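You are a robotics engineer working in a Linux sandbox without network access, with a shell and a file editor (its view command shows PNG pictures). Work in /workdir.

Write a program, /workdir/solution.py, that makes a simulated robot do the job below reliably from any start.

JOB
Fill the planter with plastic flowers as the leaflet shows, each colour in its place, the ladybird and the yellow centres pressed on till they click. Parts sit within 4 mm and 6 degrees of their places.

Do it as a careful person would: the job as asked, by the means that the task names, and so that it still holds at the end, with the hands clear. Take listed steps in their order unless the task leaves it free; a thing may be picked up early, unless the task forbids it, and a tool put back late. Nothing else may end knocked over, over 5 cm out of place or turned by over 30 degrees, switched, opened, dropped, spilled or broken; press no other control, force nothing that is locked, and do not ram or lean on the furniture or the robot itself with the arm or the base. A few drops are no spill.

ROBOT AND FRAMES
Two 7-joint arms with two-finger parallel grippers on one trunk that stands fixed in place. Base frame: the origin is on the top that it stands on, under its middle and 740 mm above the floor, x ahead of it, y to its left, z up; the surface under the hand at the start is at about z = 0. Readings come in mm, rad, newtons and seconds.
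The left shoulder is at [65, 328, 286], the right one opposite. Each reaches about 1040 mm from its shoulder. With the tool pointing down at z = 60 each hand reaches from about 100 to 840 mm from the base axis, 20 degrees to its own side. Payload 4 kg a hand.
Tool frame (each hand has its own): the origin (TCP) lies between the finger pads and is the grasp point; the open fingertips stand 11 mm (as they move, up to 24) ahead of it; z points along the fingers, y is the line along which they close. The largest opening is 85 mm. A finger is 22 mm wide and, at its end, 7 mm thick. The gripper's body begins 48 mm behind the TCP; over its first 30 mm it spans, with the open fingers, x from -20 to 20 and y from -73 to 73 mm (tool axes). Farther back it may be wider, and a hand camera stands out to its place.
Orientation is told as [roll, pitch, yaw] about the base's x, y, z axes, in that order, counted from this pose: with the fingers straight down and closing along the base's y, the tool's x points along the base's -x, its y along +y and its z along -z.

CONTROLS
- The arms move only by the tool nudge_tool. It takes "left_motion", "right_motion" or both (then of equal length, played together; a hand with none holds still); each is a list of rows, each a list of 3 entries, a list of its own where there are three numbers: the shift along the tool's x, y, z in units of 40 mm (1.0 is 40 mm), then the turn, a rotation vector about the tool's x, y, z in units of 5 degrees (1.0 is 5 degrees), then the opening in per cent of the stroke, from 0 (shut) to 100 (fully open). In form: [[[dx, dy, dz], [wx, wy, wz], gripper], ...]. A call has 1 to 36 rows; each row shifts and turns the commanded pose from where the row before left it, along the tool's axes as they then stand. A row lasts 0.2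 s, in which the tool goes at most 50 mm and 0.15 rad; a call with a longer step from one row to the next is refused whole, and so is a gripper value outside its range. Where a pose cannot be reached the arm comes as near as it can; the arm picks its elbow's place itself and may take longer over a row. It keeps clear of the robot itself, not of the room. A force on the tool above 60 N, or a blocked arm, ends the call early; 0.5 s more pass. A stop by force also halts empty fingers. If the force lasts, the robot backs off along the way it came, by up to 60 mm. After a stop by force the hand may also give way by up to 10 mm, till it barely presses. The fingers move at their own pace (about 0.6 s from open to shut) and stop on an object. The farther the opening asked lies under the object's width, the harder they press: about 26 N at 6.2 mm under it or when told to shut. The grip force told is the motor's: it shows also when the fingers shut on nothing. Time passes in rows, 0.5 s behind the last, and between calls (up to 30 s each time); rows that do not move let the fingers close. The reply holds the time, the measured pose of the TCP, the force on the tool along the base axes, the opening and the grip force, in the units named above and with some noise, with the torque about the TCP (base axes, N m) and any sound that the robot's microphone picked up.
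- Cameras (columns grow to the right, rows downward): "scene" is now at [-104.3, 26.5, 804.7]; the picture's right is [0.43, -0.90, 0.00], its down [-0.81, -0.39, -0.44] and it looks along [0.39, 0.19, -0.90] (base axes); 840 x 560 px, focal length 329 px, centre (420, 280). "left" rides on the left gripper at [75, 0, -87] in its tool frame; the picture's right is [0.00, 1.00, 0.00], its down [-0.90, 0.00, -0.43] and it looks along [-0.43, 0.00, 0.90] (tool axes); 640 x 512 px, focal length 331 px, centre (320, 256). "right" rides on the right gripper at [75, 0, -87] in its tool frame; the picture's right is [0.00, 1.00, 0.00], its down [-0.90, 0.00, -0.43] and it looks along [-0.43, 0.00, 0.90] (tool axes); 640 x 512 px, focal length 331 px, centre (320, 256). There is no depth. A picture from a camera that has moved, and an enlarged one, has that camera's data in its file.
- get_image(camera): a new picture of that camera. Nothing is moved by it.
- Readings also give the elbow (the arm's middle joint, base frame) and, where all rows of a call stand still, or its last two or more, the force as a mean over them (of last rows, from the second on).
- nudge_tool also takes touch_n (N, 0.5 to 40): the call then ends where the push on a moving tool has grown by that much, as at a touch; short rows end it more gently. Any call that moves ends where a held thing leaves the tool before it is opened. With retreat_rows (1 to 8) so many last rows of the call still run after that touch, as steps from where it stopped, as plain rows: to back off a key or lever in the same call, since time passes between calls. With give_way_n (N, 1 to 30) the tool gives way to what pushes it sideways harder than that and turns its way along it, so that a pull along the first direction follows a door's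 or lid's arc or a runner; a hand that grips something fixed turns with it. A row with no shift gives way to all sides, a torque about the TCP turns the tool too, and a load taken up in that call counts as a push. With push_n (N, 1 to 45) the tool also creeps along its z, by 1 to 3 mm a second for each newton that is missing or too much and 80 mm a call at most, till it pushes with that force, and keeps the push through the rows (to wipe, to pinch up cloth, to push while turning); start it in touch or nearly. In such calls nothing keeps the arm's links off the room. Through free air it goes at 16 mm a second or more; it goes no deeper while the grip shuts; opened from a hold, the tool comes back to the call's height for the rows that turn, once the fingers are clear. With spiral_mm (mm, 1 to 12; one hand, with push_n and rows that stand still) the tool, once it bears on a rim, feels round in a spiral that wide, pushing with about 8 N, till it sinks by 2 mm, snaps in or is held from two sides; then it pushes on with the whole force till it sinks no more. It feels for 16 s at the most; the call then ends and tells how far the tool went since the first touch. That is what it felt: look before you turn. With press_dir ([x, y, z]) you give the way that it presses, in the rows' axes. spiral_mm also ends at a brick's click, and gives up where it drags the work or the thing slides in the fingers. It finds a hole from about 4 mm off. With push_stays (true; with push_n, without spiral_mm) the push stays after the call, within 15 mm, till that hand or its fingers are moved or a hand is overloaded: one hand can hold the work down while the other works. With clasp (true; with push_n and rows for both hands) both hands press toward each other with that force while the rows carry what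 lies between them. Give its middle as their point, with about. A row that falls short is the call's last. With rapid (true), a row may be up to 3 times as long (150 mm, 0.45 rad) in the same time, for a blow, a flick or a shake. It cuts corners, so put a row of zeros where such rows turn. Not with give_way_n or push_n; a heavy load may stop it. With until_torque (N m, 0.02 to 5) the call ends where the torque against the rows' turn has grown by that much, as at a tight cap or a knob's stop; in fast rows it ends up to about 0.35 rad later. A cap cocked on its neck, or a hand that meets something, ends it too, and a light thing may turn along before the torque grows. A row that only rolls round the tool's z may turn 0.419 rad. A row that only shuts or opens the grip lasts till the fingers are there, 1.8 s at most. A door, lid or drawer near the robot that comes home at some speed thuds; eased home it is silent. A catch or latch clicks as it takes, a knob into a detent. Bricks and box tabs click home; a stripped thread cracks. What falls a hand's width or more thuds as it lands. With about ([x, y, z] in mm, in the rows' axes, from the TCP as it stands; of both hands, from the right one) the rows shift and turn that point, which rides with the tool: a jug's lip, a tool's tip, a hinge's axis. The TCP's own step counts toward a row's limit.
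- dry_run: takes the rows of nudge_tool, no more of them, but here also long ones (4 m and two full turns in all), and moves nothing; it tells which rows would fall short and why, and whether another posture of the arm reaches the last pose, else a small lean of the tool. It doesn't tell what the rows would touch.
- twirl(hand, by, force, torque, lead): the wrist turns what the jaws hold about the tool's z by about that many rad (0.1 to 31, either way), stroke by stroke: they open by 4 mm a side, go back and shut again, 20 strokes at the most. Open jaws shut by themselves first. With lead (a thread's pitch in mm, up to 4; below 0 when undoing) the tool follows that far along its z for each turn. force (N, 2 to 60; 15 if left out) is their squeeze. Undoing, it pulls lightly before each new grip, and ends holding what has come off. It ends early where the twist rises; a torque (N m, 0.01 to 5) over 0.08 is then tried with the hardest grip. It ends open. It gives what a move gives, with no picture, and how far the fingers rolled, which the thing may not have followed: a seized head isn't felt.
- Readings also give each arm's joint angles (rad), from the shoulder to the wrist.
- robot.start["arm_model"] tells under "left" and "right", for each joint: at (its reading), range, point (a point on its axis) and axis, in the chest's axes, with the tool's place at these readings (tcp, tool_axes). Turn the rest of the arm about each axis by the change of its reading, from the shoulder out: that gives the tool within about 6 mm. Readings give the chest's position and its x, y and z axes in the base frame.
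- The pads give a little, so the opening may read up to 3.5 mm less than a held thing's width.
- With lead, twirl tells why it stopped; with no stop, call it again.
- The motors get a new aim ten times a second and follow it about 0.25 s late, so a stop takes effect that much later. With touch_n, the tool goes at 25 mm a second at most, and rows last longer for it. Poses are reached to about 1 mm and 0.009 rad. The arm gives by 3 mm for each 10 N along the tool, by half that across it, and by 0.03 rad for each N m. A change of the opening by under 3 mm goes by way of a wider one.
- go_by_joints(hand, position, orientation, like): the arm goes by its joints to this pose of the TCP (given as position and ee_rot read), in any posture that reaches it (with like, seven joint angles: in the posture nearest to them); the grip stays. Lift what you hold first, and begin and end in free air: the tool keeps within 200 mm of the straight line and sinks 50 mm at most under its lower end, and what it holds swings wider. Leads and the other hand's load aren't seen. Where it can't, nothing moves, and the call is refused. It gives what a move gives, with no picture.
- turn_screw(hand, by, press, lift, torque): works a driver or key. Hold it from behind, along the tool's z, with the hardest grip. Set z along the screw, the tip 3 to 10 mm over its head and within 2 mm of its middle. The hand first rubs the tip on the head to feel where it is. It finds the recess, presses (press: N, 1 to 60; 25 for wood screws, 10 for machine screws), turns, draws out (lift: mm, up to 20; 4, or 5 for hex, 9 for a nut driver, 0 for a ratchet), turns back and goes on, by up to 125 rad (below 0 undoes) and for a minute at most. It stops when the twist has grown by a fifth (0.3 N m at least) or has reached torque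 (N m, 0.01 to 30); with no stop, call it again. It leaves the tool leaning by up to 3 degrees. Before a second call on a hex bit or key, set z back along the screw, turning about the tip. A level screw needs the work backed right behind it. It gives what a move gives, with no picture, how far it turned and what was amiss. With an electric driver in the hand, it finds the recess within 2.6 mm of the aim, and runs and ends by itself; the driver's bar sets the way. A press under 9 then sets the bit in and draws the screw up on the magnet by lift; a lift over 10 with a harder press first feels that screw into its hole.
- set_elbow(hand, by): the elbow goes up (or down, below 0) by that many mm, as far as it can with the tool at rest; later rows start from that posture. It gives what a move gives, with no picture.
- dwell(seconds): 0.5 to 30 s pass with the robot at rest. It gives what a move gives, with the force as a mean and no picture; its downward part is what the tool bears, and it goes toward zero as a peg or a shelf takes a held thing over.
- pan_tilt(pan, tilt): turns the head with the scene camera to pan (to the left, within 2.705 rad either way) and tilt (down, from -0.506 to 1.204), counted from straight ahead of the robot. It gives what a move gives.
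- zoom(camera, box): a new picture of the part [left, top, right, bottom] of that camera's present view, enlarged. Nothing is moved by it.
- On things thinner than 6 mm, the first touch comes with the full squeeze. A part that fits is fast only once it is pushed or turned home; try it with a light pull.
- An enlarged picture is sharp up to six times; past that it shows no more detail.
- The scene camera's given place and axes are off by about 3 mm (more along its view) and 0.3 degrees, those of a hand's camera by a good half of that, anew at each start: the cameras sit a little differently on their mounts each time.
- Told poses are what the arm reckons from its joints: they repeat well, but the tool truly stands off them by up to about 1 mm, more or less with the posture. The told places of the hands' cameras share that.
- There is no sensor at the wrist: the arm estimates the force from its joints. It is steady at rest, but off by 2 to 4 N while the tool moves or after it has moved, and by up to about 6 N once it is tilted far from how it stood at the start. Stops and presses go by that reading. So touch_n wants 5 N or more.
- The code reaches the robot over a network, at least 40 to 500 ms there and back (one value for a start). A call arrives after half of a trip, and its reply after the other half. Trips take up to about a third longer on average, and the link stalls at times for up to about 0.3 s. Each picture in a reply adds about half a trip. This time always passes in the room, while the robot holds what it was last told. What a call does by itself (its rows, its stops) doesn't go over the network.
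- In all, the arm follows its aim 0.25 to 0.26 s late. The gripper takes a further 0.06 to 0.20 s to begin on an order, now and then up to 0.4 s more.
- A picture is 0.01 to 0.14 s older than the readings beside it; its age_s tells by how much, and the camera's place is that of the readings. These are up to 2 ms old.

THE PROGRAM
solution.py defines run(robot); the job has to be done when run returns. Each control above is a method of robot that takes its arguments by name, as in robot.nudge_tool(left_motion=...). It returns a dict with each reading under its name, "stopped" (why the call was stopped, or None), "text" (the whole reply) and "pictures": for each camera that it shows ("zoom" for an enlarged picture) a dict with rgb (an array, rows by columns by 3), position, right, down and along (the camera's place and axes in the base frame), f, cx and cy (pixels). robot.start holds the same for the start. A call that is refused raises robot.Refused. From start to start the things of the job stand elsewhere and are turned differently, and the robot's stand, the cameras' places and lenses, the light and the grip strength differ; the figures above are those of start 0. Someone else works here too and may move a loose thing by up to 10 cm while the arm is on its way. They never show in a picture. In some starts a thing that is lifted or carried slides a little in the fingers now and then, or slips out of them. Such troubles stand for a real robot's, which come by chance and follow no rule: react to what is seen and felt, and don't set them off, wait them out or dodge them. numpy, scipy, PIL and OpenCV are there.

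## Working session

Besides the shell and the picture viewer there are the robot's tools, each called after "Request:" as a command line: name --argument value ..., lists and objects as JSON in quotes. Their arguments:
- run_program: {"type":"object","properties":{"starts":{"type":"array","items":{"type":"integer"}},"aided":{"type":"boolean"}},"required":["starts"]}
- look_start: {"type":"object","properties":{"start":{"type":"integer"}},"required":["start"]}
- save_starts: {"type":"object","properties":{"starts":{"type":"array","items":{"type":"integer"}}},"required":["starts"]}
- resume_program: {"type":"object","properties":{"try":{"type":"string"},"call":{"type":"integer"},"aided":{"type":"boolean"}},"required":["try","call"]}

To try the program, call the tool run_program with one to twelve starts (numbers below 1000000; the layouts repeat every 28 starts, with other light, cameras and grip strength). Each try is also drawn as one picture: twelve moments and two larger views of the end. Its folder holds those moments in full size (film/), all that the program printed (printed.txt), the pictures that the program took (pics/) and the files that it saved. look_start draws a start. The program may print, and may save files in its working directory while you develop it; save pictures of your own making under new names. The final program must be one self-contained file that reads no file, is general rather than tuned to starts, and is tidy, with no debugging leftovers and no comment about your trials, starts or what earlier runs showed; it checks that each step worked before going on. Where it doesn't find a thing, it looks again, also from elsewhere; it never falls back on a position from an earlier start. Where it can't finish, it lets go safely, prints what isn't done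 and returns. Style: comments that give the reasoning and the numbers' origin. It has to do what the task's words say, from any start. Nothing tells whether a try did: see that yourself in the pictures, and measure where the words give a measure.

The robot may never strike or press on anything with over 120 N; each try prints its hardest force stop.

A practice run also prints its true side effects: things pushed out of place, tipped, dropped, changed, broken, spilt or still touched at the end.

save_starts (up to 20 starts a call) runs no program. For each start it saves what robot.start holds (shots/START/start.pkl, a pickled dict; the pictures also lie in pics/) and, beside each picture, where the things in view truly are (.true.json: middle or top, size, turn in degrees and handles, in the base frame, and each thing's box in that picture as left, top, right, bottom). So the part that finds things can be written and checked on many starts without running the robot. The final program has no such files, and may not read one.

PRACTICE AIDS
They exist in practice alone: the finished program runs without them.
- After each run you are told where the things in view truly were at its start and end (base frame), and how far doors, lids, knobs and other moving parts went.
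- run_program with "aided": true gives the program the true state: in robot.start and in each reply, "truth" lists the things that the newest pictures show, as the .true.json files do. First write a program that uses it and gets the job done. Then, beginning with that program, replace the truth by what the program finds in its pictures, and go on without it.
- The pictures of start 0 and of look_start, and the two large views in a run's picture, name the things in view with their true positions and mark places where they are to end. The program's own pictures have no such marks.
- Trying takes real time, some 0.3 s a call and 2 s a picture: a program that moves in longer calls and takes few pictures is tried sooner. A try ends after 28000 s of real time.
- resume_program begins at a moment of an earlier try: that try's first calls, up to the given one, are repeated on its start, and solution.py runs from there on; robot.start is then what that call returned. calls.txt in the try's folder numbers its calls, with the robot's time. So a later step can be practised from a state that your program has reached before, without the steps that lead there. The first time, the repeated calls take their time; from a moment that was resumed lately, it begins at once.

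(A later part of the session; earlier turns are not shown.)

```bash
cd /workdir && cat src/a_kit.py src/b_parts.py src/d_find.py
```

```text
"""Builds the flower planter kit as its leaflet shows.

The scene camera finds the parts and reads the leaflet. The fits are only 0.3 mm
loose, with lead-ins of about 1.4 mm, so every part and every seat is measured again
from close by, by fitting its outline in a calibrated hand camera. Lengths are in mm,
angles in rad, and a pose is a 4 x 4 matrix in the base frame.
"""
import functools
import itertools
import math
from collections import Counter, namedtuple

import cv2
import numpy as np
from scipy.optimize import least_squares, linear_sum_assignment
from scipy.spatial.distance import cdist
from scipy.spatial.transform import Rotation

# ---------------------------------------------------------------- geometry

UP = np.array([0.0, 0.0, 1.0])
CLOCK = np.arange(-6, 6) * math.pi / 6  # twelve directions all round
FINGERS_DOWN = np.diag([-1.0, 1.0, -1.0])  # the tool's axes at roll = pitch = yaw = 0


class Setback(Exception):
    """A step did not work out; the caller looks again and retries."""


def misgiving(failures):
    """The cost of trying again what has failed so often."""
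    return 2 * (4 ** failures - 1)


def wrap(angle, period=2 * math.pi):
    return (angle + period / 2) % period - period / 2


def norm(vector):
    return float(np.linalg.norm(vector))


def turn(vector):
    return cv2.Rodrigues(np.asarray(vector, float))[0]


def turn_vector(matrix):
    return Rotation.from_matrix(matrix).as_rotvec()


def heading(angle):
    return np.array([math.cos(angle), math.sin(angle), 0.0])


def bearing(vector):
    return math.atan2(vector[1], vector[0])


def pose_of(position, axes=np.eye(3)):
    pose = np.eye(4)
    pose[:3, :3], pose[:3, 3] = axes, position
    return pose


def upright(position, yaw=0.0):
    return pose_of(position, turn(UP * yaw))


def shifted(pose, shift):
    return pose_of(pose[:3, 3] + shift, pose[:3, :3])


def inverse(pose):
    return pose_of(-pose[:3, :3].T @ pose[:3, 3], pose[:3, :3].T)


def carry(pose, points):
    return np.asarray(points, float) @ pose[:3, :3].T + pose[:3, 3]


def yaw_of(pose):
    return bearing(pose[:3, 0])


def tilt_of(pose):
    return math.acos(np.clip(pose[2, 2], -1, 1))


def apart(a, b):
    """Level distance between two poses."""
    return norm(a[:2, 3] - b[:2, 3])


def turned_alike(a, b):
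    """Whether two poses are turned by less than 25 degrees against each other."""
    return norm(a[:3, :3] - b[:3, :3]) < 0.6


def tool_axes(yaw, lean=0.0):
    """Fingers down, turned by yaw, then leant about the line on which they close."""
    return turn(UP * yaw) @ FINGERS_DOWN @ turn([0, lean, 0])


def lathe(profile, x=0.0, y=0.0, sides=36):
    """Corners of a convex round body, from (radius, height) pairs."""
    angles = np.arange(sides) * 2 * math.pi / sides
    return np.array([[x + r * math.cos(a), y + r * math.sin(a), z]
                     for r, z in profile for a in angles])


def block(xs, ys, zs):
    return np.array(list(itertools.product(xs, ys, zs)), float)


# ---------------------------------------------------------------- the kit
# Sizes are measured in close-up pictures. Each body's origin is the middle of its underside.

TRUST = 0.62  # share of an outline that must be found to believe in a thing


class Kind:
    """A sort of part.

    pieces: convex bodies that make up its shape; folds: how often it looks alike in a full
    turn (0: round); spins: the tool's yaws that can grip it; handles: the rings that the
    fingers may close on, the first of them if it stands upright."""

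    def __init__(self, name, pieces, folds=0, spins=range(0, 360, 15), handles=None):
        self.name, self.pieces, self.folds = name, pieces, folds
        self.spins = np.radians(spins)
        self.corners = np.vstack(pieces)
        self.handles = [lathe([ring]) for ring in handles] if handles else [self.corners]
        self.height = self.corners[:, 2].max()
        self.radius = np.hypot(*self.corners[:, :2].T).max()
        self.size = max(self.radius, self.height / 2)
        self.tipping = math.atan2(self.radius, self.height / 2)  # from less tilt, it falls back
        self.trust = 0.72 if self.size < 15 else TRUST  # many things are small and nearly round

    def tint(self, colour):
        """The colour class that shows it in close views."""
        return "greenish" if self in STEMS else colour

    def alike(self):
        """The turns about its axis that leave it as it was."""
        return np.linspace(0, 2 * math.pi, self.folds or 24, endpoint=False)

    def middle(self, pose):
        return carry(pose, UP * self.height / 2)

    def bottom(self, pose):
        return carry(pose, self.corners)[:, 2].min()

    def resting(self, axes, place):
        """Its pose with these axes, its middle over the place and its lowest point level with it."""
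        pose = pose_of(place - axes[:, 2] * self.height / 2, axes)
        return shifted(pose, UP * (place[2] - self.bottom(pose)))


def stem_pieces(length):
    return [lathe([(5, 0), (6, 1), (6, STEM_STEP)]),
            lathe([(4.5, STEM_STEP), (4.5, length - STEM_TIP)]),
            lathe([(3, length - STEM_TIP), (3, length - 1.3), (1.7, length)])]


STEM_STEP, STEM_TIP = 58.0, 20.0  # length of the thick foot and of the thin tip
DOME = [(1, 0), (1, 8.5), (0.95, 10), (0.85, 11), (0.63, 12), (0.15, 13)]
LEAF = np.array([[x, side * half, 1.8 + 0.27 * x + face]
                 for x, half in [(7, 3.8), (10, 7.2), (13, 9.4), (17, 10.1), (21, 8.9), (25, 5.7),
                                 (30.6, 0.2)] for side in (-1, 1) for face in (0, 3.2)])
PETAL = np.vstack([lathe([(8.7, 0), (9.2, 3), (8.9, 9), (7.3, 11.3), (5.5, 12.4)], x=15.9),
                   [[0, 0, 0], [0, 0, 8]]])

# A stem is held by its middle section with its tip well short of the palm. A collar is
# held across its hub, a head between one petal and the two opposite it, and the ladybird
# anywhere but on its bump of a head.
TALL = Kind("tall stem", stem_pieces(144), handles=[(4.5, 101), (4.5, 76), (6, 42), (6, 14)])
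SHORT = Kind("short stem", stem_pieces(104), handles=[(4.5, 76), (6, 42), (6, 14)])
COLLAR = Kind("leaf collar", [lathe([(10, 0), (10, 14)]), LEAF, LEAF * [-1, 1, 1]],
              folds=2, spins=(0, 180))
HEAD = Kind("head", [PETAL @ turn(UP * k * 0.4 * math.pi) for k in range(5)],
            folds=5, spins=range(18, 360, 36))
CENTRE = Kind("centre", [lathe([(9 * r, z) for r, z in DOME])])
LADYBIRD = Kind("ladybird", [lathe([(10.4 * r, z) for r, z in DOME])], folds=1,
                spins=[side + off for side in (0, 180) for off in range(-45, 46, 15)])
STEMS, SNAPS, ON_STEMS = (TALL, SHORT), (CENTRE, LADYBIRD), (COLLAR, HEAD, CENTRE)
HEAD_COLOURS = ("red", "white", "purple", "orange", "pink")
# The ladybird's black head and spots: distance from its axis, degrees from its x, radius.
MARKINGS = [(7.6, 0, 2.6)] + [(r, side * a, 1.2) for r, a in [(3.7, 65), (7.2, 108), (6.15, 150)]
                              for side in (-1, 1)]

PLANTER_TOP, HOLE_RIM, HOLE_FLOOR = 40.0, 38.4, 12.0  # the dark rim lies under the lead-in
PLANTER = [np.vstack([lathe([(14, 0), (14, PLANTER_TOP)], x, y, 24)
                      for x in (-141, 141) for y in (-23, 23)])]
PLANTER_FACE = [PLANTER[0][PLANTER[0][:, 2] > 0]]  # its glossy sides mirror the table
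HOLES = np.array([[x, 10.0, HOLE_RIM] for x in range(-120, 121, 60)])
HOLE = [lathe([(6.3, 0)])]
PEG_AT = np.array([-90.0, -21.0, PLANTER_TOP])
PEG = [lathe([(3, 0), (3, 5.8), (1.8, 7)])]
SNAP_DEPTH = 7.0  # how far the peg or a stem's tip goes into its cap
RACK_TOP, RACK_FLOOR = 38.0, 6.0
RACK = [block((-113, 113), (-25, 25), (0, RACK_TOP))]
# The leaflet is an A3 board leaning back by 30 degrees. In its view from above, the five
# yellow centres make a level row; its origin is on the table under the middle one.
DOT_HEIGHT, DOT_PITCH, LEAFLET_LEAN = 59.5, 23.6, math.radians(30)
LEAFLET_MIDDLE = 134.0
LEAFLET = [block((x - 34, x - 19), LEAFLET_MIDDLE + np.array([-211, 211]), (0, 1.74 * (x + 15)))
           for x in range(0, 150, 15)]


class Part:
    """A loose part. One that has `fallen` may lie any way up."""

    def __init__(self, kind, colour, pose, fallen=False):
        self.kind, self.colour, self.pose, self.fallen = kind, colour, pose, fallen
        self.failed = []  # holds that did not work

    def middle(self):
        return self.kind.middle(self.pose)


class Seat:
    """Where a part belongs, in the planter's frame. `depth` is how far the part slides
    after first meeting what takes it, and `stem` is the kind of stem in its hole."""

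    def __init__(self, kind, colour, hole=None):
        self.kind, self.colour, self.hole = kind, colour, hole
        self.filled = self.home = self.checked = False
        self.attempts = self.looks = self.unseen = 0
        self.failed = []  # holds with which a part could not be seated
        if kind is LADYBIRD:
            self.stem, self.depth, self.place = None, SNAP_DEPTH, upright(PEG_AT, -math.pi / 2)
            return
        self.stem = SHORT if hole % 2 else TALL
        if kind in STEMS:
            entry, self.depth = PLANTER_TOP, PLANTER_TOP - HOLE_FLOOR
        else:
            entry = HOLE_FLOOR + self.stem.height
            self.depth = {COLLAR: TALL.height - STEM_STEP, HEAD: STEM_TIP, CENTRE: SNAP_DEPTH}[kind]
        self.place = upright([*HOLES[hole, :2], entry - self.depth])

    def __str__(self):
        where = "" if self.hole is None else f" of flower {self.hole + 1}"
        return f"{self.colour} {self.kind.name}{where}"


def seats_in_order(colours):
    """The leaflet's steps 2 to 4. Within a step, low parts go first, so that the hand
    never has to work between taller neighbours."""
    low_first = (1, 3, 0, 2, 4)
    seats = [Seat(LADYBIRD, "red")]
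    seats += [Seat(SHORT if hole % 2 else TALL, "green", hole) for hole in low_first]
    seats += [Seat(COLLAR, "teal", hole) for hole in (0, 2, 4)]
    for hole in low_first:
        seats += [Seat(HEAD, colours[hole], hole), Seat(CENTRE, "yellow", hole)]
    return seats


# ---------------------------------------------------------------- finding things

def locate(view, mask, pieces, pose, span, yaws=(0.0,), grain=1.5, above=-np.inf):
    """Tries level shifts (up to `span`) and turns, for the pose at which the mask is set
    just inside the body's outline and not outside. Returns that pose and its score."""
    mask = cv2.GaussianBlur(mask.astype(np.float32), (0, 0),
                            max(0.4 * grain * view.scale(pose[:3, 3]), 0.5))
    steps = np.arange(-int(span / grain), int(span / grain) + 1) * grain
    shifts = block(steps, steps, [0])
    best, best_score = pose, -1.0
    for yaw in yaws:
        trial = pose_of(pose[:3, 3], turn(UP * yaw) @ pose[:3, :3])
        points, normals = outline(view, pieces, trial, 1.5 * grain)
        keep = points[:, 2] > above
        if keep.sum() < 4:
            continue
        points = carry(trial, points[keep])
        inward = normals[keep] * -grain * view.scale(points.mean(axis=0))
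        pixels = view.project(points + shifts[:, None])
        scores = (pick(mask, pixels + inward) - pick(mask, pixels - inward)).mean(axis=1)
        scores -= 0.03 * np.linalg.norm(shifts, axis=1) / span  # a tie goes to the nearer
        if scores.max() > best_score:
            best, best_score = shifted(trial, shifts[scores.argmax()]), float(scores.max())
    return best, best_score


def filled_share(view, pieces, pose, colour):
    """How much of the body's area in the picture has the colour."""
    area = (view.cover(pieces, pose) > 0) & (view.hidden == 0)
    return float(view.colour(colour)[area].mean()) if area.any() else 0.0


def refine(views, kind, colour, pose, doubt, **options):
    """`fit` for a part. A stem is too thin to learn its colours from a rough guess, so it is
    fitted to the green first."""
    doubt = np.array(doubt) * ([1] * 5 + [kind.folds > 1])
    if kind in STEMS:
        pose, share = fit(views, kind.pieces, pose, doubt, "greenish", **options)
        if not 0.45 < share < 0.75:
            return pose, share
    return fit(views, kind.pieces, pose, doubt, pale=colour == "white", **options)


def sunk(kind):
    """The height on an upright part below which it may be hidden in a hole."""
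    return RACK_TOP if kind in STEMS else -np.inf


def spot(view, kind, colour, guess, span):
    """Looks for an upright part near the guess. Returns its pose and a trust from 0 to 1."""
    yaws = np.arange(0, 2 * math.pi / kind.folds, 0.105) if kind.folds > 1 else np.zeros(1)
    colour = kind.tint(colour)
    pose, score = locate(view, view.colour(colour), kind.pieces, guess, span, yaws - yaws.mean(),
                         above=sunk(kind))
    # Against a background of much the same hue, the guess itself may be the better start.
    fits = []
    for start in [pose, guess] if score > 0.2 else [guess]:
        if not fits or fits[0][1] < 0.8:
            fits.append(refine([view], kind, colour, start, [3, 3, 0.5, 0, 0, 0.1], above=sunk(kind)))
    pose, share = max(fits, key=lambda result: result[1])
    # Glare can whiten more than half of a glossy part.
    if filled_share(view, kind.pieces, pose, colour) < (0.45 if colour == "white" else 0.2):
        return pose, 0.0
    if kind is LADYBIRD:
        pose, match = face_ladybird(view, pose)
        share *= match > 0.3
    return pose, share


class Stencil:
    """Slides a part's silhouette over a coarse copy of a colour mask, near a guessed place.
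    What is hidden counts neither for nor against a match."""

    def __init__(self, view, mask, kind, guess):
        self.view, self.kind = view, kind
        self.cell = max((0.6 + kind.size / 30) * view.scale(guess), 1.0)
        self.votes = cv2.resize(2.0 * mask - (view.hidden == 0), None, fx=1 / self.cell,
                                fy=1 / self.cell, interpolation=cv2.INTER_AREA).astype(np.float32)
        cells = np.indices(self.votes.shape)[::-1].transpose(1, 2, 0)
        away = np.linalg.norm(cells * self.cell - view.project(guess), axis=2) / view.scale(guess)
        self.far = away > max(kind.size, 40)

    def match(self, pose):
        """The best score for the part turned as in this pose, and the pixel of its middle."""
        pieces = [self.view.project(carry(pose, piece)) / self.cell for piece in self.kind.pieces]
        corner = np.vstack(pieces).min(axis=0)
        stencil = np.zeros((np.ptp(np.vstack(pieces), axis=0)[::-1] + 2).astype(int), np.float32)
        for piece in pieces:
            cv2.fillConvexPoly(stencil, cv2.convexHull(np.int32((piece - corner) * 8)), 1, shift=3)
        anchor = self.view.project(self.kind.middle(pose)) / self.cell - corner
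        scores = cv2.filter2D(self.votes, -1, stencil, anchor=tuple(int(a) for a in anchor),
                              borderType=cv2.BORDER_CONSTANT)
        _, score, _, place = cv2.minMaxLoc(scores - 1e6 * self.far)
        return score, (place + anchor % 1 + 0.5) * self.cell - 0.5


def way_up(view, kind, pose):
    """Evidence (-1 to 1) for this way up: a cap that lies upside down shows its dark bore."""
    def brightness(points):
        return np.median(pick(view.rgb.sum(axis=2), view.project(carry(pose, points))))

    if kind in SNAPS and pose[2, 2] < -0.7:
        bore, face = lathe([(1.5, 0), (2.5, 0)]), lathe([(6, 0), (7.5, 0)])
        return 1.0 if brightness(bore) < 0.75 * brightness(face) else -1.0
    return 0.0


def spot_fallen(views, kind, colour, guess, floor):
    """Looks for a part that may lie any way up, near this point. All the ways are ranked by
    their silhouettes, and the best are fitted. `floor` tells the height under a point."""
    tint = kind.tint(colour)
    masks = [view.colour(tint) for view in views]
    stencils = [Stencil(view, mask, kind, guess) for view, mask in zip(views, masks)]

    def placed(axes, middle):
        pose = kind.resting(axes, np.array([*middle[:2], floor(middle)]))
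        scores, pixels = zip(*(stencil.match(pose) for stencil in stencils))
        levels = np.arange(170.0) if len(views) > 1 else kind.middle(pose)[2:]
        rays = [view.on_level(pixel, levels[:, None]) for view, pixel in zip(views, pixels)]
        crossing = np.linalg.norm(rays[0] - rays[-1], axis=1).argmin()
        return sum(scores), axes, np.mean(rays, axis=0)[crossing]

    def overlap(pose):
        shares = []
        for view, mask in zip(views, masks):
            area = view.cover(kind.pieces, pose)
            near = mask & view.cover(kind.pieces, pose, 10)
            either = max(np.count_nonzero(area & (view.hidden == 0) | near), 0.7 * area.sum(), 1)
            shares.append(np.count_nonzero(area & mask) / either)
        return (max(shares) + np.mean(shares)) / 2

    def rate(pose, share, penalty):
        penalty -= 0.2 * np.mean([way_up(view, kind, pose) for view in views])
        results.append((share + overlap(pose) - penalty, pose, share))

    rolls = np.arange(0, 2 * math.pi / kind.folds - 0.1, 0.31) if kind.folds > 1 else [0.0]
    results = []
    for tilt in np.radians([0, 50, 70, 90, 110, 130] if kind in STEMS else [0, 35, 90, 145, 180]):
        yaws = np.arange(0, 6.2, 0.07 if kind in STEMS else 0.35) if math.sin(tilt) > 0.1 else [0.0]
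        ranked = sorted((placed(turn(UP * yaw) @ turn([0, tilt, 0]) @ turn(UP * roll), guess)
                         for yaw in yaws for roll in rolls), key=lambda way: -way[0])
        reverse = [way for way in ranked if way[1][:, 2] @ ranked[0][1][:, 2] < -0.5]
        for _, axes, middle in ranked[:1] + reverse[:1]:
            score, _, middle = placed(axes, middle)
            if score <= 0:
                continue
            if abs(math.sin(2 * tilt)) < 0.1:
                rest = kind.resting(axes, np.array([*middle[:2], floor(middle)]))
                rest, _ = fit(views, kind.pieces, rest, [4, 4, 0, 0, 0, 0.2], tint, 6.0)
                rate(*refine(views, kind, colour, rest, [2, 2, 0.05, 0, 0, 0.1], reach=3.0), 0.0)
            # Lying on or against something is less likely, and has more freedom to fit.
            pose = pose_of(middle - axes[:, 2] * kind.height / 2, axes)
            pose, share = refine(views, kind, colour, pose, [4, 4, 4, 0.15, 0.15, 0.2],
                                 reach=6.0, axes=axes, pivot=UP * kind.height / 2)
            rate(pose, share, 0.15 + min(0.06 * abs(kind.bottom(pose) - floor(middle)), 0.3))
    if not results:
        return upright(guess), 0.0
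    _, pose, share = max(results, key=lambda result: result[0])
    log('   fallen', sorted([(round(r[0], 2), round(np.degrees(tilt_of(r[1]))), round(kind.bottom(r[1]))) for r in results])[::-1][:4], 'overlap %.2f' % overlap(pose))  #DBG
    return pose, share * (overlap(pose) > 0.5)


def face_ladybird(view, pose):
    """Turns the pose to where the black markings match, and says how well they do."""
    angles = np.radians(np.arange(360))
    rings = np.array([[r * heading(a) for a in angles] for r in np.arange(2.5, 8.6, 0.5)])
    pattern = np.any([np.linalg.norm(rings - r * heading(math.radians(a)), axis=2) < size
                      for r, a, size in MARKINGS], axis=0).astype(float)
    pixels = view.project(carry(pose, rings + UP * 12.5))
    dull = -sample(view.rgb[..., 0] - view.rgb[..., 1], pixels)
    dull = np.maximum(dull, np.median(dull) * 0.7)  # so that shading on the red doesn't count
    pattern, dull = pattern - pattern.mean(), dull - dull.mean()
    matches = [(np.roll(pattern, k, axis=1) * dull).sum() for k in range(360)]
    return (pose @ upright([0, 0, 0], angles[np.argmax(matches)]),
            max(matches) / (norm(pattern) * norm(dull) + 1e-6))


def spot_dark(view, pieces, guess, span):
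    """The place of a hole or of the peg, both dark on the pale planter; None if not there."""
    blue = view.rgb[..., 2]
    around = pick(blue, view.project(guess + lathe([(14, 0), (20, 0)])))
    dark = (blue < 0.62 * np.median(around)) & (view.colour("greenish") == 0)
    pose, score = locate(view, dark, pieces, upright(guess), span, grain=1.0)
    if score < 0.45:
        return None
    pose, share = fit([view], pieces, pose, [2, 2, 0, 0, 0, 0], reach=1.5, spacing=0.5)
    return pose[:3, 3] if share > 0.7 else None


def planter_through(marks, places):
    """The planter's pose that brings its own points `marks` nearest to these places."""
    a, b = np.array(marks) @ [1, 1j, 0], np.array(places) @ [1, 1j, 0]
    yaw = float(np.angle(np.vdot(a - a.mean(), b - b.mean())))
    origin = b.mean() - a.mean() * np.exp(1j * yaw)
    return upright([origin.real, origin.imag, 0], yaw)


def planter_blue(view):
    """The blue mask with the marbling's white streaks closed."""
    scale = view.f / (view.eye[2] - PLANTER_TOP)
    return cv2.morphologyEx(view.colour("blue"), cv2.MORPH_CLOSE, disc(7 * scale))


def planter_guesses(view):
    """Rough poses of the blue patches that are about as large as the planter."""
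    guesses = []
    for pixels in blobs(planter_blue(view), 400):
        points = view.on_level(pixels, 0.75 * PLANTER_TOP)[:, :2].astype(np.float32)
        (x, y), (a, b), angle = cv2.minAreaRect(points)
        misfit = abs(max(a, b) - 315) + 2 * abs(min(a, b) - 80)
        if misfit < 160:
            guesses.append((misfit, upright([x, y, 0], math.radians(angle + 90 * (a < b)))))
    return [pose for _, pose in sorted(guesses, key=lambda guess: guess[0])]


def planter_by_holes(view, guess):
    """The row of holes lies off the middle, which tells the planter's ends apart."""
    guess, _ = locate(view, planter_blue(view), PLANTER, guess, 75, np.arange(-5, 6) * 0.02, 3)
    for yaw in (0, math.pi):
        pose = guess @ upright([0, 0, 0], yaw)
        found = [(hole, spot_dark(view, HOLE, carry(pose, hole), 8)) for hole in HOLES]
        found = [pair for pair in found if pair[1] is not None]
        if len(found) >= 3:
            return planter_through(*zip(*found))
    return None


def standing_stems(view):
    """Rough places of stems that stand in the rack: upright green lines that begin at its top."""
    green = cv2.GaussianBlur(view.colour("green").astype(np.float32), (0, 0), 0.6)
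    feet = view.on_level(np.argwhere(green > 0.5)[:, ::-1], RACK_TOP) * [1, 1, 0]
    feet = np.unique(np.round(feet[np.hypot(*feet[:, :2].T) < 1100] / 1.5), axis=0) * 1.5
    near = (view.eye - feet) * [1, 1, 0]
    near /= np.linalg.norm(near, axis=1, keepdims=True) + 1e-6
    side = np.cross(near, UP)

    def greenness(offset, heights):
        lines = (feet + offset)[:, None] + np.outer(heights, UP)
        return pick(green, view.project(lines)).mean(axis=1)

    shaft = np.arange(RACK_TOP, 95, 4)
    scores = (greenness(0, shaft) - 0.5 * greenness(near * 9, [RACK_TOP, RACK_TOP - 4])
              - 0.4 * (greenness(side * 10, shaft) + greenness(side * -10, shaft)))
    places = []
    while len(scores) and scores.max() > 0.55:
        places.append(feet[scores.argmax()] + UP * RACK_FLOOR)
        scores[np.linalg.norm(feet - places[-1], axis=1) < 30] = 0
    return places


def spot_stem(view, place):
    """Kind, pose and trust of the stem that stands near this place."""
    pose, _ = spot(view, SHORT, "green", upright(place), 12)
    beyond = carry(pose, np.outer(np.arange(SHORT.height + 10, TALL.height - 5), UP))
    kind = TALL if pick(view.colour("green"), view.project(beyond)).mean() > 0.5 else SHORT
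    return (kind, *spot(view, kind, "green", pose, 12))


def read_leaflet(view):
    """Finds the row of five yellow centres in the leaflet's view from above. Returns the
    leaflet's pose and the petals' colours from the ladybird's end on, or None."""
    dots = [view.on_level(pixels.mean(axis=0), DOT_HEIGHT)
            for pixels in blobs(view.colour("yellow"), 8)]
    dots = np.array(dots[:120]).reshape(-1, 3)
    for first, last in itertools.permutations(dots, 2):
        row = np.linspace(first, last, 5)
        yaw = bearing(last - first) + math.pi / 2
        if (abs(norm(last - first) - 4 * DOT_PITCH) > 6 or heading(yaw) @ (first - view.eye) < 0
                or np.linalg.norm(row[:, None] - dots, axis=2).min(axis=1).max() > 1.5):
            continue
        pose = upright(row[2] * [1, 1, 0], yaw)
        board = pose[:3, :3] @ turn([0, LEAFLET_LEAN - math.pi / 2, 0])
        petals = view.project(row[:, None] + lathe([(6, 0), (7.5, 0)]) @ board.T)
        votes = np.array([pick(view.colour(name), petals).mean(axis=1) for name in HEAD_COLOURS])
        flowers, chosen = linear_sum_assignment(-votes.T)
        if np.sort(votes[chosen, flowers])[1] < 0.15:  # four sure colours settle the fifth
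            continue
        return pose, [HEAD_COLOURS[k] for k in chosen]
    return None
```

```bash
cd /workdir && cat src/c_vision.py src/f_table.py src/z_debug.py; cat dev/vt.py
```

```text
# ---------------------------------------------------------------- pictures

# Pictures are scaled so that the table top gets this colour. Hue (degrees) and strength
# are then taken in the plane (log red/green, log blue/green) about the colour of white
# plastic. Each entry gives the hue sector that a colour fills and its least strength.
TABLE_RGB = np.array([170.0, 153.0, 120.0])
NEUTRAL = (0.05, -0.12)
HUES = {"red": (-22, 17, 0.55), "pink": (17, 48, 0.25), "purple": (48, 100, 0.24),
        "blue": (105, 160, 0.2), "teal": (160, 205, 0.3), "green": (210, 258, 0.4),
        "yellow": (260, 292, 0.42), "orange": (292, 338, 0.55)}


class View:
    """One picture with its camera. `mount` corrects the camera's told place and axes."""

    def __init__(self, picture, mount=np.zeros(6)):
        self.rgb = np.asarray(picture["rgb"], np.float32)
        self.f = picture["f"]
        self.centre = np.array([picture["cx"], picture["cy"]]) - 0.5
        self.size = np.array(self.rgb.shape[1::-1])
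        axes = np.array([picture["right"], picture["down"], picture["along"]]).T
        self.told = pose_of(picture["position"], Rotation.from_matrix(axes).as_matrix())
        self.remount(mount)
        self.gain = np.ones(3, np.float32)
        self.hidden = np.zeros(self.rgb.shape[:2], np.uint8)
        self._tints = None

    def remount(self, mount):
        camera = self.told @ pose_of(mount[:3], turn(mount[3:]))
        self.eye, self.axes = camera[:3, 3], camera[:3, :3]

    def project(self, points):
        local = (np.asarray(points, float) - self.eye) @ self.axes
        return self.centre + self.f * local[..., :2] / np.maximum(local[..., 2:], 1.0)

    def on_level(self, pixels, z):
        """Where the rays through these pixels meet the height z."""
        flat = (np.asarray(pixels, float) - self.centre) / self.f
        rays = flat @ self.axes[:, :2].T + self.axes[:, 2]
        return self.eye + rays * (z - self.eye[2]) / np.minimum(rays[..., 2:], -1e-3)

    def scale(self, point):
        """Pixels to the millimetre at this point."""
        return self.f / max((point - self.eye) @ self.axes[:, 2], 1.0)

    def contains(self, pixels):
        return ((pixels >= 1) & (pixels <= self.size - 2)).all(axis=-1)

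    def shows(self, pixels):
        return self.contains(pixels) & (pick(self.hidden, pixels) == 0)

    def frames(self, pieces, pose):
        """Whether the body is in the picture; a scrap of outline at its border fits anything."""
        return self.contains(self.project(carry(pose, np.vstack(pieces)))).mean() > 0.85

    def cover(self, pieces, pose=np.eye(4), grow=0.0):
        """Mask of what these convex pieces cover, widened by `grow` mm."""
        mask = np.zeros(self.rgb.shape[:2], np.uint8)
        for piece in pieces:
            points = carry(pose, piece)
            depth = (points - self.eye) @ self.axes[:, 2:] - 10
            ahead = depth[:, 0] > 0
            if not ahead.any():
                continue
            # What reaches behind the camera is cut off just before it.
            shares = depth[ahead, None] / (depth[ahead, None] - depth[~ahead])
            cuts = points[ahead, None] * (1 - shares) + points[~ahead] * shares
            pixels = self.project(np.vstack([points[ahead], cuts.reshape(-1, 3)]))
            hull = cv2.convexHull(pixels.round().astype(np.int32))
            cv2.fillConvexPoly(mask, hull, 1)
            if grow:
                width = int(2 * grow * self.scale(points[ahead].mean(axis=0)))
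                cv2.polylines(mask, [hull], True, 1, min(max(width, 1), 250))
        return mask

    def hide(self, pieces, pose):
        self.hidden |= self.cover(pieces, pose, 0.6)

    def balance(self, table_points):
        """Evens out exposure and colour cast, given points where the table is bare."""
        pixels = self.project(table_points)
        found = pick(self.rgb, pixels[self.shows(pixels)]) + 4
        warmth = np.log(found[:, 0] / found[:, 2])
        found = found[(warmth > -0.02) & (warmth < 0.75) & (found[:, 1] > 55)]
        if len(found) > 30:
            self.gain = (TABLE_RGB / np.median(found, axis=0)).astype(np.float32)
            self._tints = None

    def tints(self):
        """Per pixel: log red/green, log blue/green, log brightness against the table."""
        if self._tints is None:
            logs = np.log((cv2.GaussianBlur(self.rgb, (0, 0), 0.7) + 4) * self.gain)
            self._tints = np.dstack([logs[..., 0] - logs[..., 1], logs[..., 2] - logs[..., 1],
                                     logs.max(axis=2) - math.log(TABLE_RGB[0])])
        return self._tints

    def colour(self, name):
        tints = self.tints()
        a, b, light = tints[..., 0] - NEUTRAL[0], tints[..., 1] - NEUTRAL[1], tints[..., 2]
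        strength = np.hypot(a, b)
        if name == "white":
            mask = (b - a > -0.08) & (strength < 0.3) & (light > -0.4)
        elif name == "greenish":  # a glossy stem mirrors what is under it, and is olive over wood
            mask = (tints[..., :2].max(axis=2) < -0.08) | ((a < 0) & (a + b < -0.38))
        else:
            low, high, least = HUES[name]
            hue = np.degrees(np.arctan2(b, a))
            mask = ((hue - low) % 360 < high - low) & (strength > least) & (light > -1.7)
        return (mask & (self.hidden == 0)).astype(np.uint8)


def pick(image, pixels):
    """The nearest pixels' values; beyond the border, the border's."""
    columns = np.clip(np.rint(pixels[..., 0]), 0, image.shape[1] - 1).astype(int)
    rows = np.clip(np.rint(pixels[..., 1]), 0, image.shape[0] - 1).astype(int)
    return image[rows, columns]


def sample(image, pixels):
    """Interpolated values for a two-dimensional array of pixels."""
    pixels = np.asarray(pixels, np.float32)
    return cv2.remap(np.asarray(image, np.float32), pixels[..., 0], pixels[..., 1],
                     cv2.INTER_LINEAR, borderMode=cv2.BORDER_REPLICATE)


def disc(radius):
    side = 2 * max(int(round(radius)), 1) + 1
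    return cv2.getStructuringElement(cv2.MORPH_ELLIPSE, (side, side))


def blobs(mask, least):
    """The pixels of each connected patch with at least so many of them, largest first."""
    count, labels, stats, _ = cv2.connectedComponentsWithStats(mask, connectivity=4)
    for label in sorted(range(1, count), key=lambda k: -stats[k, 4]):
        x, y, w, h, area = stats[label]
        if area >= least:
            yield np.argwhere(labels[y:y + h, x:x + w] == label)[:, ::-1] + [x, y]


# ---------------------------------------------------------------- outline fitting

def outline(view, pieces, pose, spacing):
    """Points of a body (its own frame) on its outline, and their normals in the picture."""
    hulls = []
    for piece in pieces:
        pixels = view.project(carry(pose, piece))
        order = cv2.convexHull(pixels.astype(np.float32), returnPoints=False)[:, 0]
        order = np.append(order, order[0])
        edges = np.diff(pixels[order], axis=0)
        lengths = np.maximum(np.hypot(*edges.T), 1e-6)
        normals = edges[:, ::-1] * [1, -1] / lengths[:, None]
        hulls.append((piece[order], lengths, normals, (pixels[order[:-1]] * normals).sum(axis=1)))
    step = spacing * view.scale(pose[:3, 3])
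    all_points, all_normals = [], []
    for index, (corners, lengths, normals, _) in enumerate(hulls):
        marks = np.append(0, np.cumsum(lengths))
        along = np.arange(step / 2, marks[-1], step)
        points = np.column_stack([np.interp(along, marks, column) for column in corners.T])
        normals = normals[np.searchsorted(marks, along) - 1]
        beyond = view.project(carry(pose, points)) + normals * step / 2
        keep = view.shows(beyond) & view.shows(beyond - normals * step)
        for other, (_, _, sides, offsets) in enumerate(hulls):
            if other != index:
                keep &= (beyond @ sides.T - offsets).max(axis=1) > 0
        all_points.append(points[keep])
        all_normals.append(normals[keep])
    return np.vstack(all_points), np.vstack(all_normals)


def likeness(view, pieces, pose):
    """How much each pixel looks like the body rather than like what surrounds it (0 to 1).
    The colours are learnt from the picture itself, so light and background do not matter."""
    inside = (view.cover(pieces, pose) > 0) & (view.hidden == 0)
    around = (view.cover(pieces, pose, 7) > 0) & ~inside
    cells = np.clip((view.tints() + [1.6, 1.6, 2.4]) / [0.05, 0.05, 0.2], 0, [63, 63, 15])
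    cells = cells.astype(np.int32) @ np.array([64 * 16, 16, 1], np.int32)
    shares = []
    for region in (inside, around):
        counts = np.bincount(cells[region], minlength=64 * 64 * 16).reshape(64, 64, 16)
        counts = cv2.GaussianBlur(counts.astype(np.float32), (0, 0), 0.7)
        shares.append(counts.ravel() / max(region.sum(), 1))
    return (shares[0] / (shares[0] + shares[1] + 1e-6))[cells].astype(np.float32)


def step_across(profiles, band):
    """At each place along the profiles, the mean of `band` values before it less that after it."""
    sums = np.cumsum(profiles, axis=1)
    return (2 * sums[:, band:-band] - sums[:, :-2 * band] - sums[:, 2 * band:]) / band


def find_edges(view, inside, pixels, normals, reach, scale, pale):
    """Along each normal, how far off (px) the body ends, and how clearly (0 to 1)."""
    band = max(int(1.2 * scale), 2)
    steps = np.arange(-int(reach * scale) - band - 1, int(reach * scale) + band + 2)
    lines = pixels[:, None] + normals[:, None] * steps[:, None]
    drop, places = step_across(sample(inside, lines), band), steps[band:-band] + 0.5
    if pale:
        # The sides of a white part mirror the table, so its edge shows only by being sharp.
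        fine = max(band // 3, 1)
        along = normals[:, None, ::-1] * [1, -1]
        logs = np.log(sum(sample(view.rgb, lines + k * along) for k in (-1.5, 0, 1.5)) + 24)
        sharp = (step_across(logs, fine)[:, band - fine:fine - band]
                 - step_across(logs, band) * fine / band)
        sharp = np.linalg.norm(sharp, axis=2)
        drop = 0.2 * drop + sharp / (sharp + 0.08)
    best = np.argmax(drop - 0.15 * np.abs(places) / places[-1], axis=1)
    # The colour classes say which edge it is; the colour's steepest change says where.
    change = np.square(np.diff(sample(view.rgb, lines), axis=1)).sum(axis=2)
    near = np.abs(places - places[best, None]) <= max(0.3 * scale, 1.5)
    weights = np.square(change[:, band:band + len(places)]) * near + 1e-6 * near
    return (weights * places).sum(axis=1) / weights.sum(axis=1), drop[np.arange(len(best)), best]


def fit(views, pieces, pose, doubt, colour=None, reach=4.0, above=-np.inf, spacing=1.0,
        axes=np.eye(3), pivot=np.zeros(3), pale=False, slack=0.6):
    """Moves a body until its outline lies on the edges in all the views.

    `doubt` is how far the first guess may be off: three shifts and three turns along
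    `axes`, about its point `pivot`. Only the body above the height `above` is used.
    Returns the pose and the share of the outline that found its edge within `slack` mm."""
    doubt = np.kron(np.eye(2), axes) * doubt
    moved, share = np.zeros(6), 0.0
    for span in (reach, reach, max(reach / 2, 2.5 * slack), 2.5 * slack, 2 * slack):
        slopes, gaps, clarity, limits = [], [], [], []
        for view in views:
            points, normals = outline(view, pieces, pose, spacing)
            keep = points[:, 2] > above
            if keep.sum() < 6:
                continue
            points, normals = carry(pose, points[keep]), normals[keep]
            pixels, scale = view.project(points), view.scale(points.mean(axis=0))
            inside = view.colour(colour) if colour else likeness(view, pieces, pose)
            gap, clear = find_edges(view, inside, pixels, normals, span, scale, pale)
            slope = np.column_stack([((view.project(points + 0.1 * axis) - pixels) * normals)
                                     .sum(axis=1) for axis in np.eye(3)]) * 10 / scale
            slopes.append(np.hstack([slope, np.cross(points - carry(pose, pivot), slope)]))
            gaps.append(gap / scale)
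            clarity.append(clear)
            limits.append(np.full(len(gap), slack + 1.0 / scale))
        if not slopes:
            return pose, 0.0
        slopes, gaps = np.vstack(slopes) @ doubt, np.concatenate(gaps)
        clear = np.concatenate(clarity) > 0.3
        step = np.zeros(6)
        for width in (span, span / 2, span / 4, span / 4):
            # Neighbouring edge points err together, so each counts as good to 0.5 mm only.
            weights = clear / (1 + ((gaps - slopes @ step) / width) ** 2) ** 2 / 0.5 ** 2
            step = np.linalg.solve(slopes.T * weights @ slopes + np.eye(6),
                                   slopes.T * weights @ gaps - moved)
        moved += step
        share = float(np.mean(clear & (np.abs(gaps - slopes @ step) < np.concatenate(limits))))
        step = doubt @ step
        pose = pose_of(carry(pose, pivot) + step[:3], turn(step[3:]) @ pose[:3, :3]) @ pose_of(-pivot)
    return pose, share


# ---------------------------------------------------------------- the table

CELL = 2.0  # of the map of heights; what pictures show is kept at twice that
MAP_CORNER, MAP_SHAPE = np.array([-300.0, -1100.0]), (640, 1100)
TABLE_DEPTH, TABLE_LENGTH = 860.0, 1800.0
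TALLEST = 290.0  # nothing on the tables stands higher than the leaflets
MAST = block((-190, 10), (-35, 35), (0, 900))  # carries the scene camera
MARGINS = (2, 6, 12, 20)  # sideways clearances by which poses are graded


def cells_of(points):
    """Map cells as (column, row): rows run along x and columns along y."""
    return ((np.asarray(points)[..., :2] - MAP_CORNER) / CELL)[..., ::-1]


class Table:
    """What is known of the table: the kit's parts, and how high anything else may stand."""

    def __init__(self, arms):
        self.parts, self.seats = [], []
        self.bases = [arm.shoulder[:2] for arm in arms]
        self.columns = [MAST] + [lathe([(LINK_RADIUS, 700)], *base) for base in self.bases]
        self.planter = self.rack = self.leaflet = None
        self.ground = np.zeros((MAP_SHAPE[0] // 2, MAP_SHAPE[1] // 2, 3))
        self.ground[..., :2] = np.indices(self.ground.shape[:2]).transpose(1, 2, 0) * 2 * CELL
        self.ground[..., :2] += MAP_CORNER
        self.ceiling = np.full(self.ground.shape[:2], TALLEST, np.float32)
        # The robot stands on the table, so the strip just ahead of it is mostly bare top.
        self.bare = block(np.arange(70, 430, 8), np.arange(-230, 230, 8), [0])
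        self.low = self.high = None  # its corners; walls run behind it and along its right end

    def bodies(self, but=()):
        """Pieces and pose of everything recognised."""
        found = [(pieces, pose) for pieces, pose in [(PLANTER, self.planter), (RACK, self.rack)]
                 if pose is not None]
        found += [(part.kind.pieces, part.pose) for part in self.parts if part not in but]
        found += [(seat.kind.pieces, self.planter @ seat.place)
                  for seat in self.seats if seat.filled and seat not in but]
        return found

    def enter(self, part):
        """Adds a part. The rack is known by the row of stems in it."""
        self.parts = [other for other in self.parts
                      if norm(other.middle() - part.middle()) > 12] + [part]
        feet = np.array([other.pose[:3, 3] for other in self.parts
                         if other.kind in STEMS and not other.fallen])
        if part.kind in STEMS and len(feet) == 5:
            along = np.linalg.svd(feet - feet.mean(axis=0))[2][0]
            self.rack = upright(feet.mean(axis=0) * [1, 1, 0], bearing(along))

    def bare_mask(self, view):
        """Grows the known bare places up to where the colour changes in a step: light tints
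        the top only gradually."""
        tints = cv2.GaussianBlur(view.tints(), (0, 0), 1.2)
        table = np.log(TABLE_RGB[[0, 2]] / TABLE_RGB[1])
        a, b = tints[..., 0] - table[0], tints[..., 1] - table[1]
        step = np.maximum(np.hypot(*np.gradient(a - b)), 0.7 * np.hypot(*np.gradient(a + b)))
        even = ((step < 0.016) & (a - b > -0.13) & (a - b < 0.3) & (np.abs(a + b) < 0.15)
                & (tints[..., 2] > -1.0) & (view.hidden == 0))
        even = cv2.morphologyEx(even.astype(np.uint8), cv2.MORPH_OPEN, disc(1))
        count, labels = cv2.connectedComponents(even, connectivity=4)
        seeds = view.project(self.bare)
        votes = np.bincount(pick(labels, seeds[view.shows(seeds)]), minlength=count)
        votes[0] = 0
        mask = (votes > max(30, 0.08 * votes.max()))[labels].astype(np.uint8)
        return cv2.dilate(cv2.morphologyEx(mask, cv2.MORPH_CLOSE, disc(4)), disc(2))

    def find_edges(self, views):
        """Arms and leaflets hide parts of the top, and in warm light a wall can pass for it. So
        the two open edges are found by vote, and the table's size bounds the other two."""
        seen = np.zeros(self.ceiling.shape, bool)
        for view in views:
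            pixels = view.project(self.ground)
            seen |= view.shows(pixels) & (pick(self.bare_mask(view), pixels) > 0)
        if seen.mean() < 0.1:
            raise Setback("the table cannot be made out")
        x, y = (np.ma.masked_array(self.ground[..., k], ~seen) for k in range(2))
        front = np.percentile(x.min(axis=0).compressed(), 30)
        left = np.percentile(y.max(axis=1).compressed(), 75)
        self.low = np.array([front, max(y.min(), left - TABLE_LENGTH)])
        self.high = np.array([min(x.max(), front + TABLE_DEPTH), left])
        self.bare = self.ground[seen & self.holds(self.ground, 10)][::2]

    def holds(self, points, inset=0.0):
        points = points[..., :2]
        return ((points >= self.low + inset) & (points <= self.high - inset)).all(axis=-1)

    def places(self, inset):
        """A coarse grid over the top."""
        grid = self.ground[::4, ::4]
        return grid[self.holds(grid, inset)]

    def carve(self, view):
        """A ray that ends on the bare top passed over everything on its way."""
        pixels = np.indices(view.hidden.shape)[::-1].transpose(1, 2, 0)
        mask = self.bare_mask(view) & self.holds(view.on_level(pixels, 0.0))
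        for pieces, pose in self.bodies():  # these are put into the map by their own shapes
            mask |= view.cover(pieces, pose, 9)
        # How far out each ray is known to be free; an arm's base hides what lies behind it.
        sight = mask * np.float32(1e4)
        for base in self.bases:
            covered = view.cover([lathe([(LINK_RADIUS, 0), (LINK_RADIUS, 200)], *base)], grow=6)
            sight = np.maximum(sight, covered * np.float32(norm(base - view.eye[:2])))
        distance = np.linalg.norm((self.ground - view.eye)[..., :2], axis=2)
        for z in (200, 150, 110, 80, 55, 35, 20, 0):
            pixels = view.project(self.ground + UP * z)
            free = view.shows(pixels) & (pick(sight, pixels) > distance) & (z < view.eye[2] - 50)
            self.ceiling[free & (self.ceiling > z)] = z

    def floor(self, point):
        """The height of what a thing at this point lies on."""
        for (body,), pose in [(PLANTER, self.planter), (RACK, self.rack)]:
            size = body.max(axis=0)
            if pose is not None and (np.abs(carry(inverse(pose), point)) < size)[:2].all():
                return size[2]
        return 0.0

    def heights(self, but=(), margins=MARGINS):
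        """For each sideways margin, the map of the heights to stay above."""
        heights = cv2.resize(self.ceiling, MAP_SHAPE[::-1], interpolation=cv2.INTER_NEAREST)
        leaflet = [(LEAFLET, self.leaflet)] * (self.leaflet is not None)
        for pieces, pose in leaflet + self.bodies(but) + [(self.columns, np.eye(4))]:
            for piece in pieces:
                points = carry(pose, piece)
                hull = cv2.convexHull(cells_of(points).round().astype(np.int32))
                area = cv2.fillConvexPoly(np.zeros(MAP_SHAPE, np.uint8), hull, 1) > 0
                below = heights[area] * (pieces is not LEAFLET)  # nothing stands over the leaflet
                heights[area] = np.maximum(below, points[:, 2].max())
        column, row = cells_of([self.high[0], self.low[1]]).astype(int)
        heights[row + 2:] = heights[:, :max(column - 2, 0)] = 2000
        return {margin: cv2.dilate(heights, disc(margin / CELL)) for margin in margins}


def intrusion(heights, points):
    """How far the points would have to rise to be clear; below 0 if they are."""
    return float((pick(heights, cells_of(points)) - points[:, 2]).max())


def clearance(maps, points):
    """The widest sideways margin that the points keep, or 0."""
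    return max([0] + [margin for margin, heights in maps.items() if intrusion(heights, points) < 0])




import os, sys, traceback, pickle, time
np.set_printoptions(suppress=True, precision=2, linewidth=200)
LOG = open('log.txt', 'w'); COUNT = [0]; T0 = time.time()
os.makedirs('dbg', exist_ok=True)
def log(*a): print(*a, file=LOG, flush=True)
def pp(T): return '%s yaw %.1f tilt %.1f' % (T[:3, 3].round(2), np.degrees(yaw_of(T)), np.degrees(tilt_of(T)))
def log_reply(arm, r):
    n = arm.name; st = [f.name for f in traceback.extract_stack()[-7:-2]]
    extra = [l for l in r['text'].split('\n') if l.split(':')[0] not in r or 'sound' in l or 'heard' in l]
    log('  .', n[0], r['time'], '>'.join(s for s in st if s not in ('play', 'run', 'build', '<module>', '_run_code', 'slide')), r[n + '_position'], r[n + '_ee_rot'], 'F', r[n + '_ft_force'], 'w', r[n + '_grip_width'], r[n + '_finger_force'], 'q3', r[n + '_joint angles'][2], (r['stopped'] or '')[:110], extra or '')
def log_fit(tag, view, kind, pose, share):
    COUNT[0] += 1; pieces = getattr(kind, 'pieces', kind)
    log('#%d' % COUNT[0], tag, getattr(kind, 'name', ''), pp(pose), 'share %.2f' % share)
    im = view.rgb.astype(np.uint8).copy(); im[(view.hidden > 0) & (np.indices(view.hidden.shape).sum(0) % 8 == 0)] = (0, 160, 255)
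    p, n = outline(view, pieces, pose, 1.0)
    for u in view.project(carry(pose, p)): cv2.circle(im, (int(u[0] * 8), int(u[1] * 8)), 10, (255, 0, 255), -1, cv2.LINE_AA, 3)
    cv2.putText(im, '%s %.2f' % (tag, share), (5, 40), 0, .8, (255, 255, 0), 2)
    cv2.imwrite('dbg_%03d.jpg' % COUNT[0], im[..., ::-1])
def log_table(job):
    t = job.table
    log('planter', pp(t.planter), 'leaflet', pp(t.leaflet), [s.colour for s in sorted(t.seats[9::2], key=lambda s: s.hole)])
    for p in t.parts: log('  ', p.colour, p.kind.name, pp(p.pose))
    h = t.heights(margins=[2])[2]
    cv2.imwrite('map_%03d.png' % COUNT[0], cv2.applyColorMap(np.clip(np.sqrt(h) * 14, 0, 255).astype(np.uint8), cv2.COLORMAP_JET)[::-1, ::-1])
_print = print
def print(*a, **k):
    if 'file' in k: return _print(*a, **k)
    log('PRINT', *a, '[%d]' % dump() if len(DUMPS) < 40 else '')
    if str(a[0]).startswith(('Not', 'The planter is fin', 'CRASH')): _print(*(str(x)[:80] for x in a))
def log_end(job):
    sc = job.scout; sc.robot.pan_tilt(pan=float(bearing(job.table.planter[:3, 3] + [160, 0, 0])), tilt=1.0)
    r = sc.robot.get_image(camera='scene'); sc.look(sc.scene)
    v = sc.look(sc.scene, carry(job.table.planter, block((-150, 150), (-30, 30), (0, 160))), 10)
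    cv2.imwrite('end.jpg', v.rgb.astype(np.uint8)[..., ::-1]); log_table(job); log('real time', time.time() - T0)
    T = r.get('truth')
    if T:
        pickle.dump(T, open('truth_end.pkl', 'wb'))
_run = run
def run(robot):
    try: _run(robot)
    except Exception as e:
        log(traceback.format_exc()); print('CRASH', repr(e))
JOB = []
_init = Job.__init__
def _job_init(self, robot): _init(self, robot); JOB.append(self)
Job.__init__ = _job_init
def dump():
    job = JOB[0]; t = job.table; P = lambda p: p and (p.kind.name, p.colour, p.pose, p.fallen)
    d = dict(table={k: getattr(t, k) for k in ('planter', 'rack', 'leaflet', 'low', 'high', 'bare')}, ceiling=t.ceiling.astype(np.uint16), parts=[P(p) for p in t.parts], seats=[(s.filled, s.home, s.checked, s.attempts) for s in t.seats],
             arms={a.name: ({k: getattr(a, k) for k in ('pose', 'aim', 'width', 'elbow', 'neighbour', 'balked', 'calibrated', 'parked', 'grip', 'mount')}, P(a.part)) for a in job.arms},
             start={k: v for k, v in job.scout.robot.start.items() if k != 'truth'})
    import gzip; DUMPS.append(0); pickle.dump(d, gzip.open('state_%02d.pkl.gz' % len(DUMPS), 'wb', 1)); return len(DUMPS)
DUMPS = []
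import json,glob,pickle,time,sys
from PIL import Image
for f in sorted(glob.glob('/workdir/src/[a-y]_*.py')): exec(open(f).read())
def load(f):
    c=json.load(open(f[:-4]+'.json')); c['rgb']=np.array(Image.open(f).convert('RGB')); return c
def save(f,im): Image.fromarray(np.asarray(im,np.uint8)).save('/workdir/pics/'+f)
def tile(ims,cols):
    h=max(i.shape[0] for i in ims);w=max(i.shape[1] for i in ims)
    W=np.zeros((h*((len(ims)+cols-1)//cols),w*cols,3),np.uint8)
    for k,i in enumerate(ims):
        if i.ndim==2: i=np.dstack([i]*3)
        W[k//cols*h:k//cols*h+i.shape[0],k%cols*w:k%cols*w+i.shape[1]]=i
    return W
def draw(v,pieces,pose,im=None,col=(255,0,255)):
    im=v.rgb.astype(np.uint8).copy() if im is None else im
    p,n=outline(v,pieces,pose,1.0)
    for u in v.project(carry(pose,p)): cv2.circle(im,(int(u[0]*8),int(u[1]*8)),10,col,-1,cv2.LINE_AA,3)
    return im
def pp(T): return '%s yaw %.1f tilt %.1f'%(T[:3,3].round(2),np.degrees(yaw_of(T)),np.degrees(tilt_of(T)))

def log(*a): pass
log_reply=log_fit=log_table=log_end=log
def state(run,n):
    import gzip
    d=pickle.load(gzip.open('/workdir/runs/%s/state_%02d.pkl.gz'%(run,n)))
    class R: start=d['start']; Refused=KeyError
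    job=Job(R); t=job.table; t.__dict__.update(d['table']); t.ceiling=d['ceiling'].astype(np.float32)
    K={k.name:k for k in (TALL,SHORT,COLLAR,HEAD,CENTRE,LADYBIRD)}; P=lambda p: p and Part(K[p[0]],*p[1:])
    t.parts=[P(p) for p in d['parts']]; t.seats=seats_in_order(HEAD_COLOURS)
    for s,v in zip(t.seats,d['seats']): s.filled,s.home,s.checked,s.attempts=v
    for a in job.arms: a.__dict__.update(d['arms'][a.name][0]); a.part=P(d['arms'][a.name][1])
    if t.low is None: t.low=np.array([-70.,-1100]); t.high=np.minimum(t.edge.max(0)[0],[790,690])
    return job
np.set_printoptions(suppress=True,precision=2,linewidth=180)
def findpic(run,n):
    ref=cv2.resize(cv2.imread('/workdir/runs/%s/dbg_%03d.jpg'%(run,n)),(40,32),interpolation=cv2.INTER_AREA).astype(float)
    fs=sorted(glob.glob('/workdir/runs/%s/pics/*.png'%run))
    if run not in findpic.c: findpic.c[run]=np.array([cv2.resize(cv2.imread(f),(40,32),interpolation=cv2.INTER_AREA) for f in fs]).astype(float)
    d=np.median(np.abs(findpic.c[run]-ref).sum(3).reshape(len(fs),-1),axis=1)
    return fs[d.argmin()] if d.min()<6 else None
findpic.c={}
```

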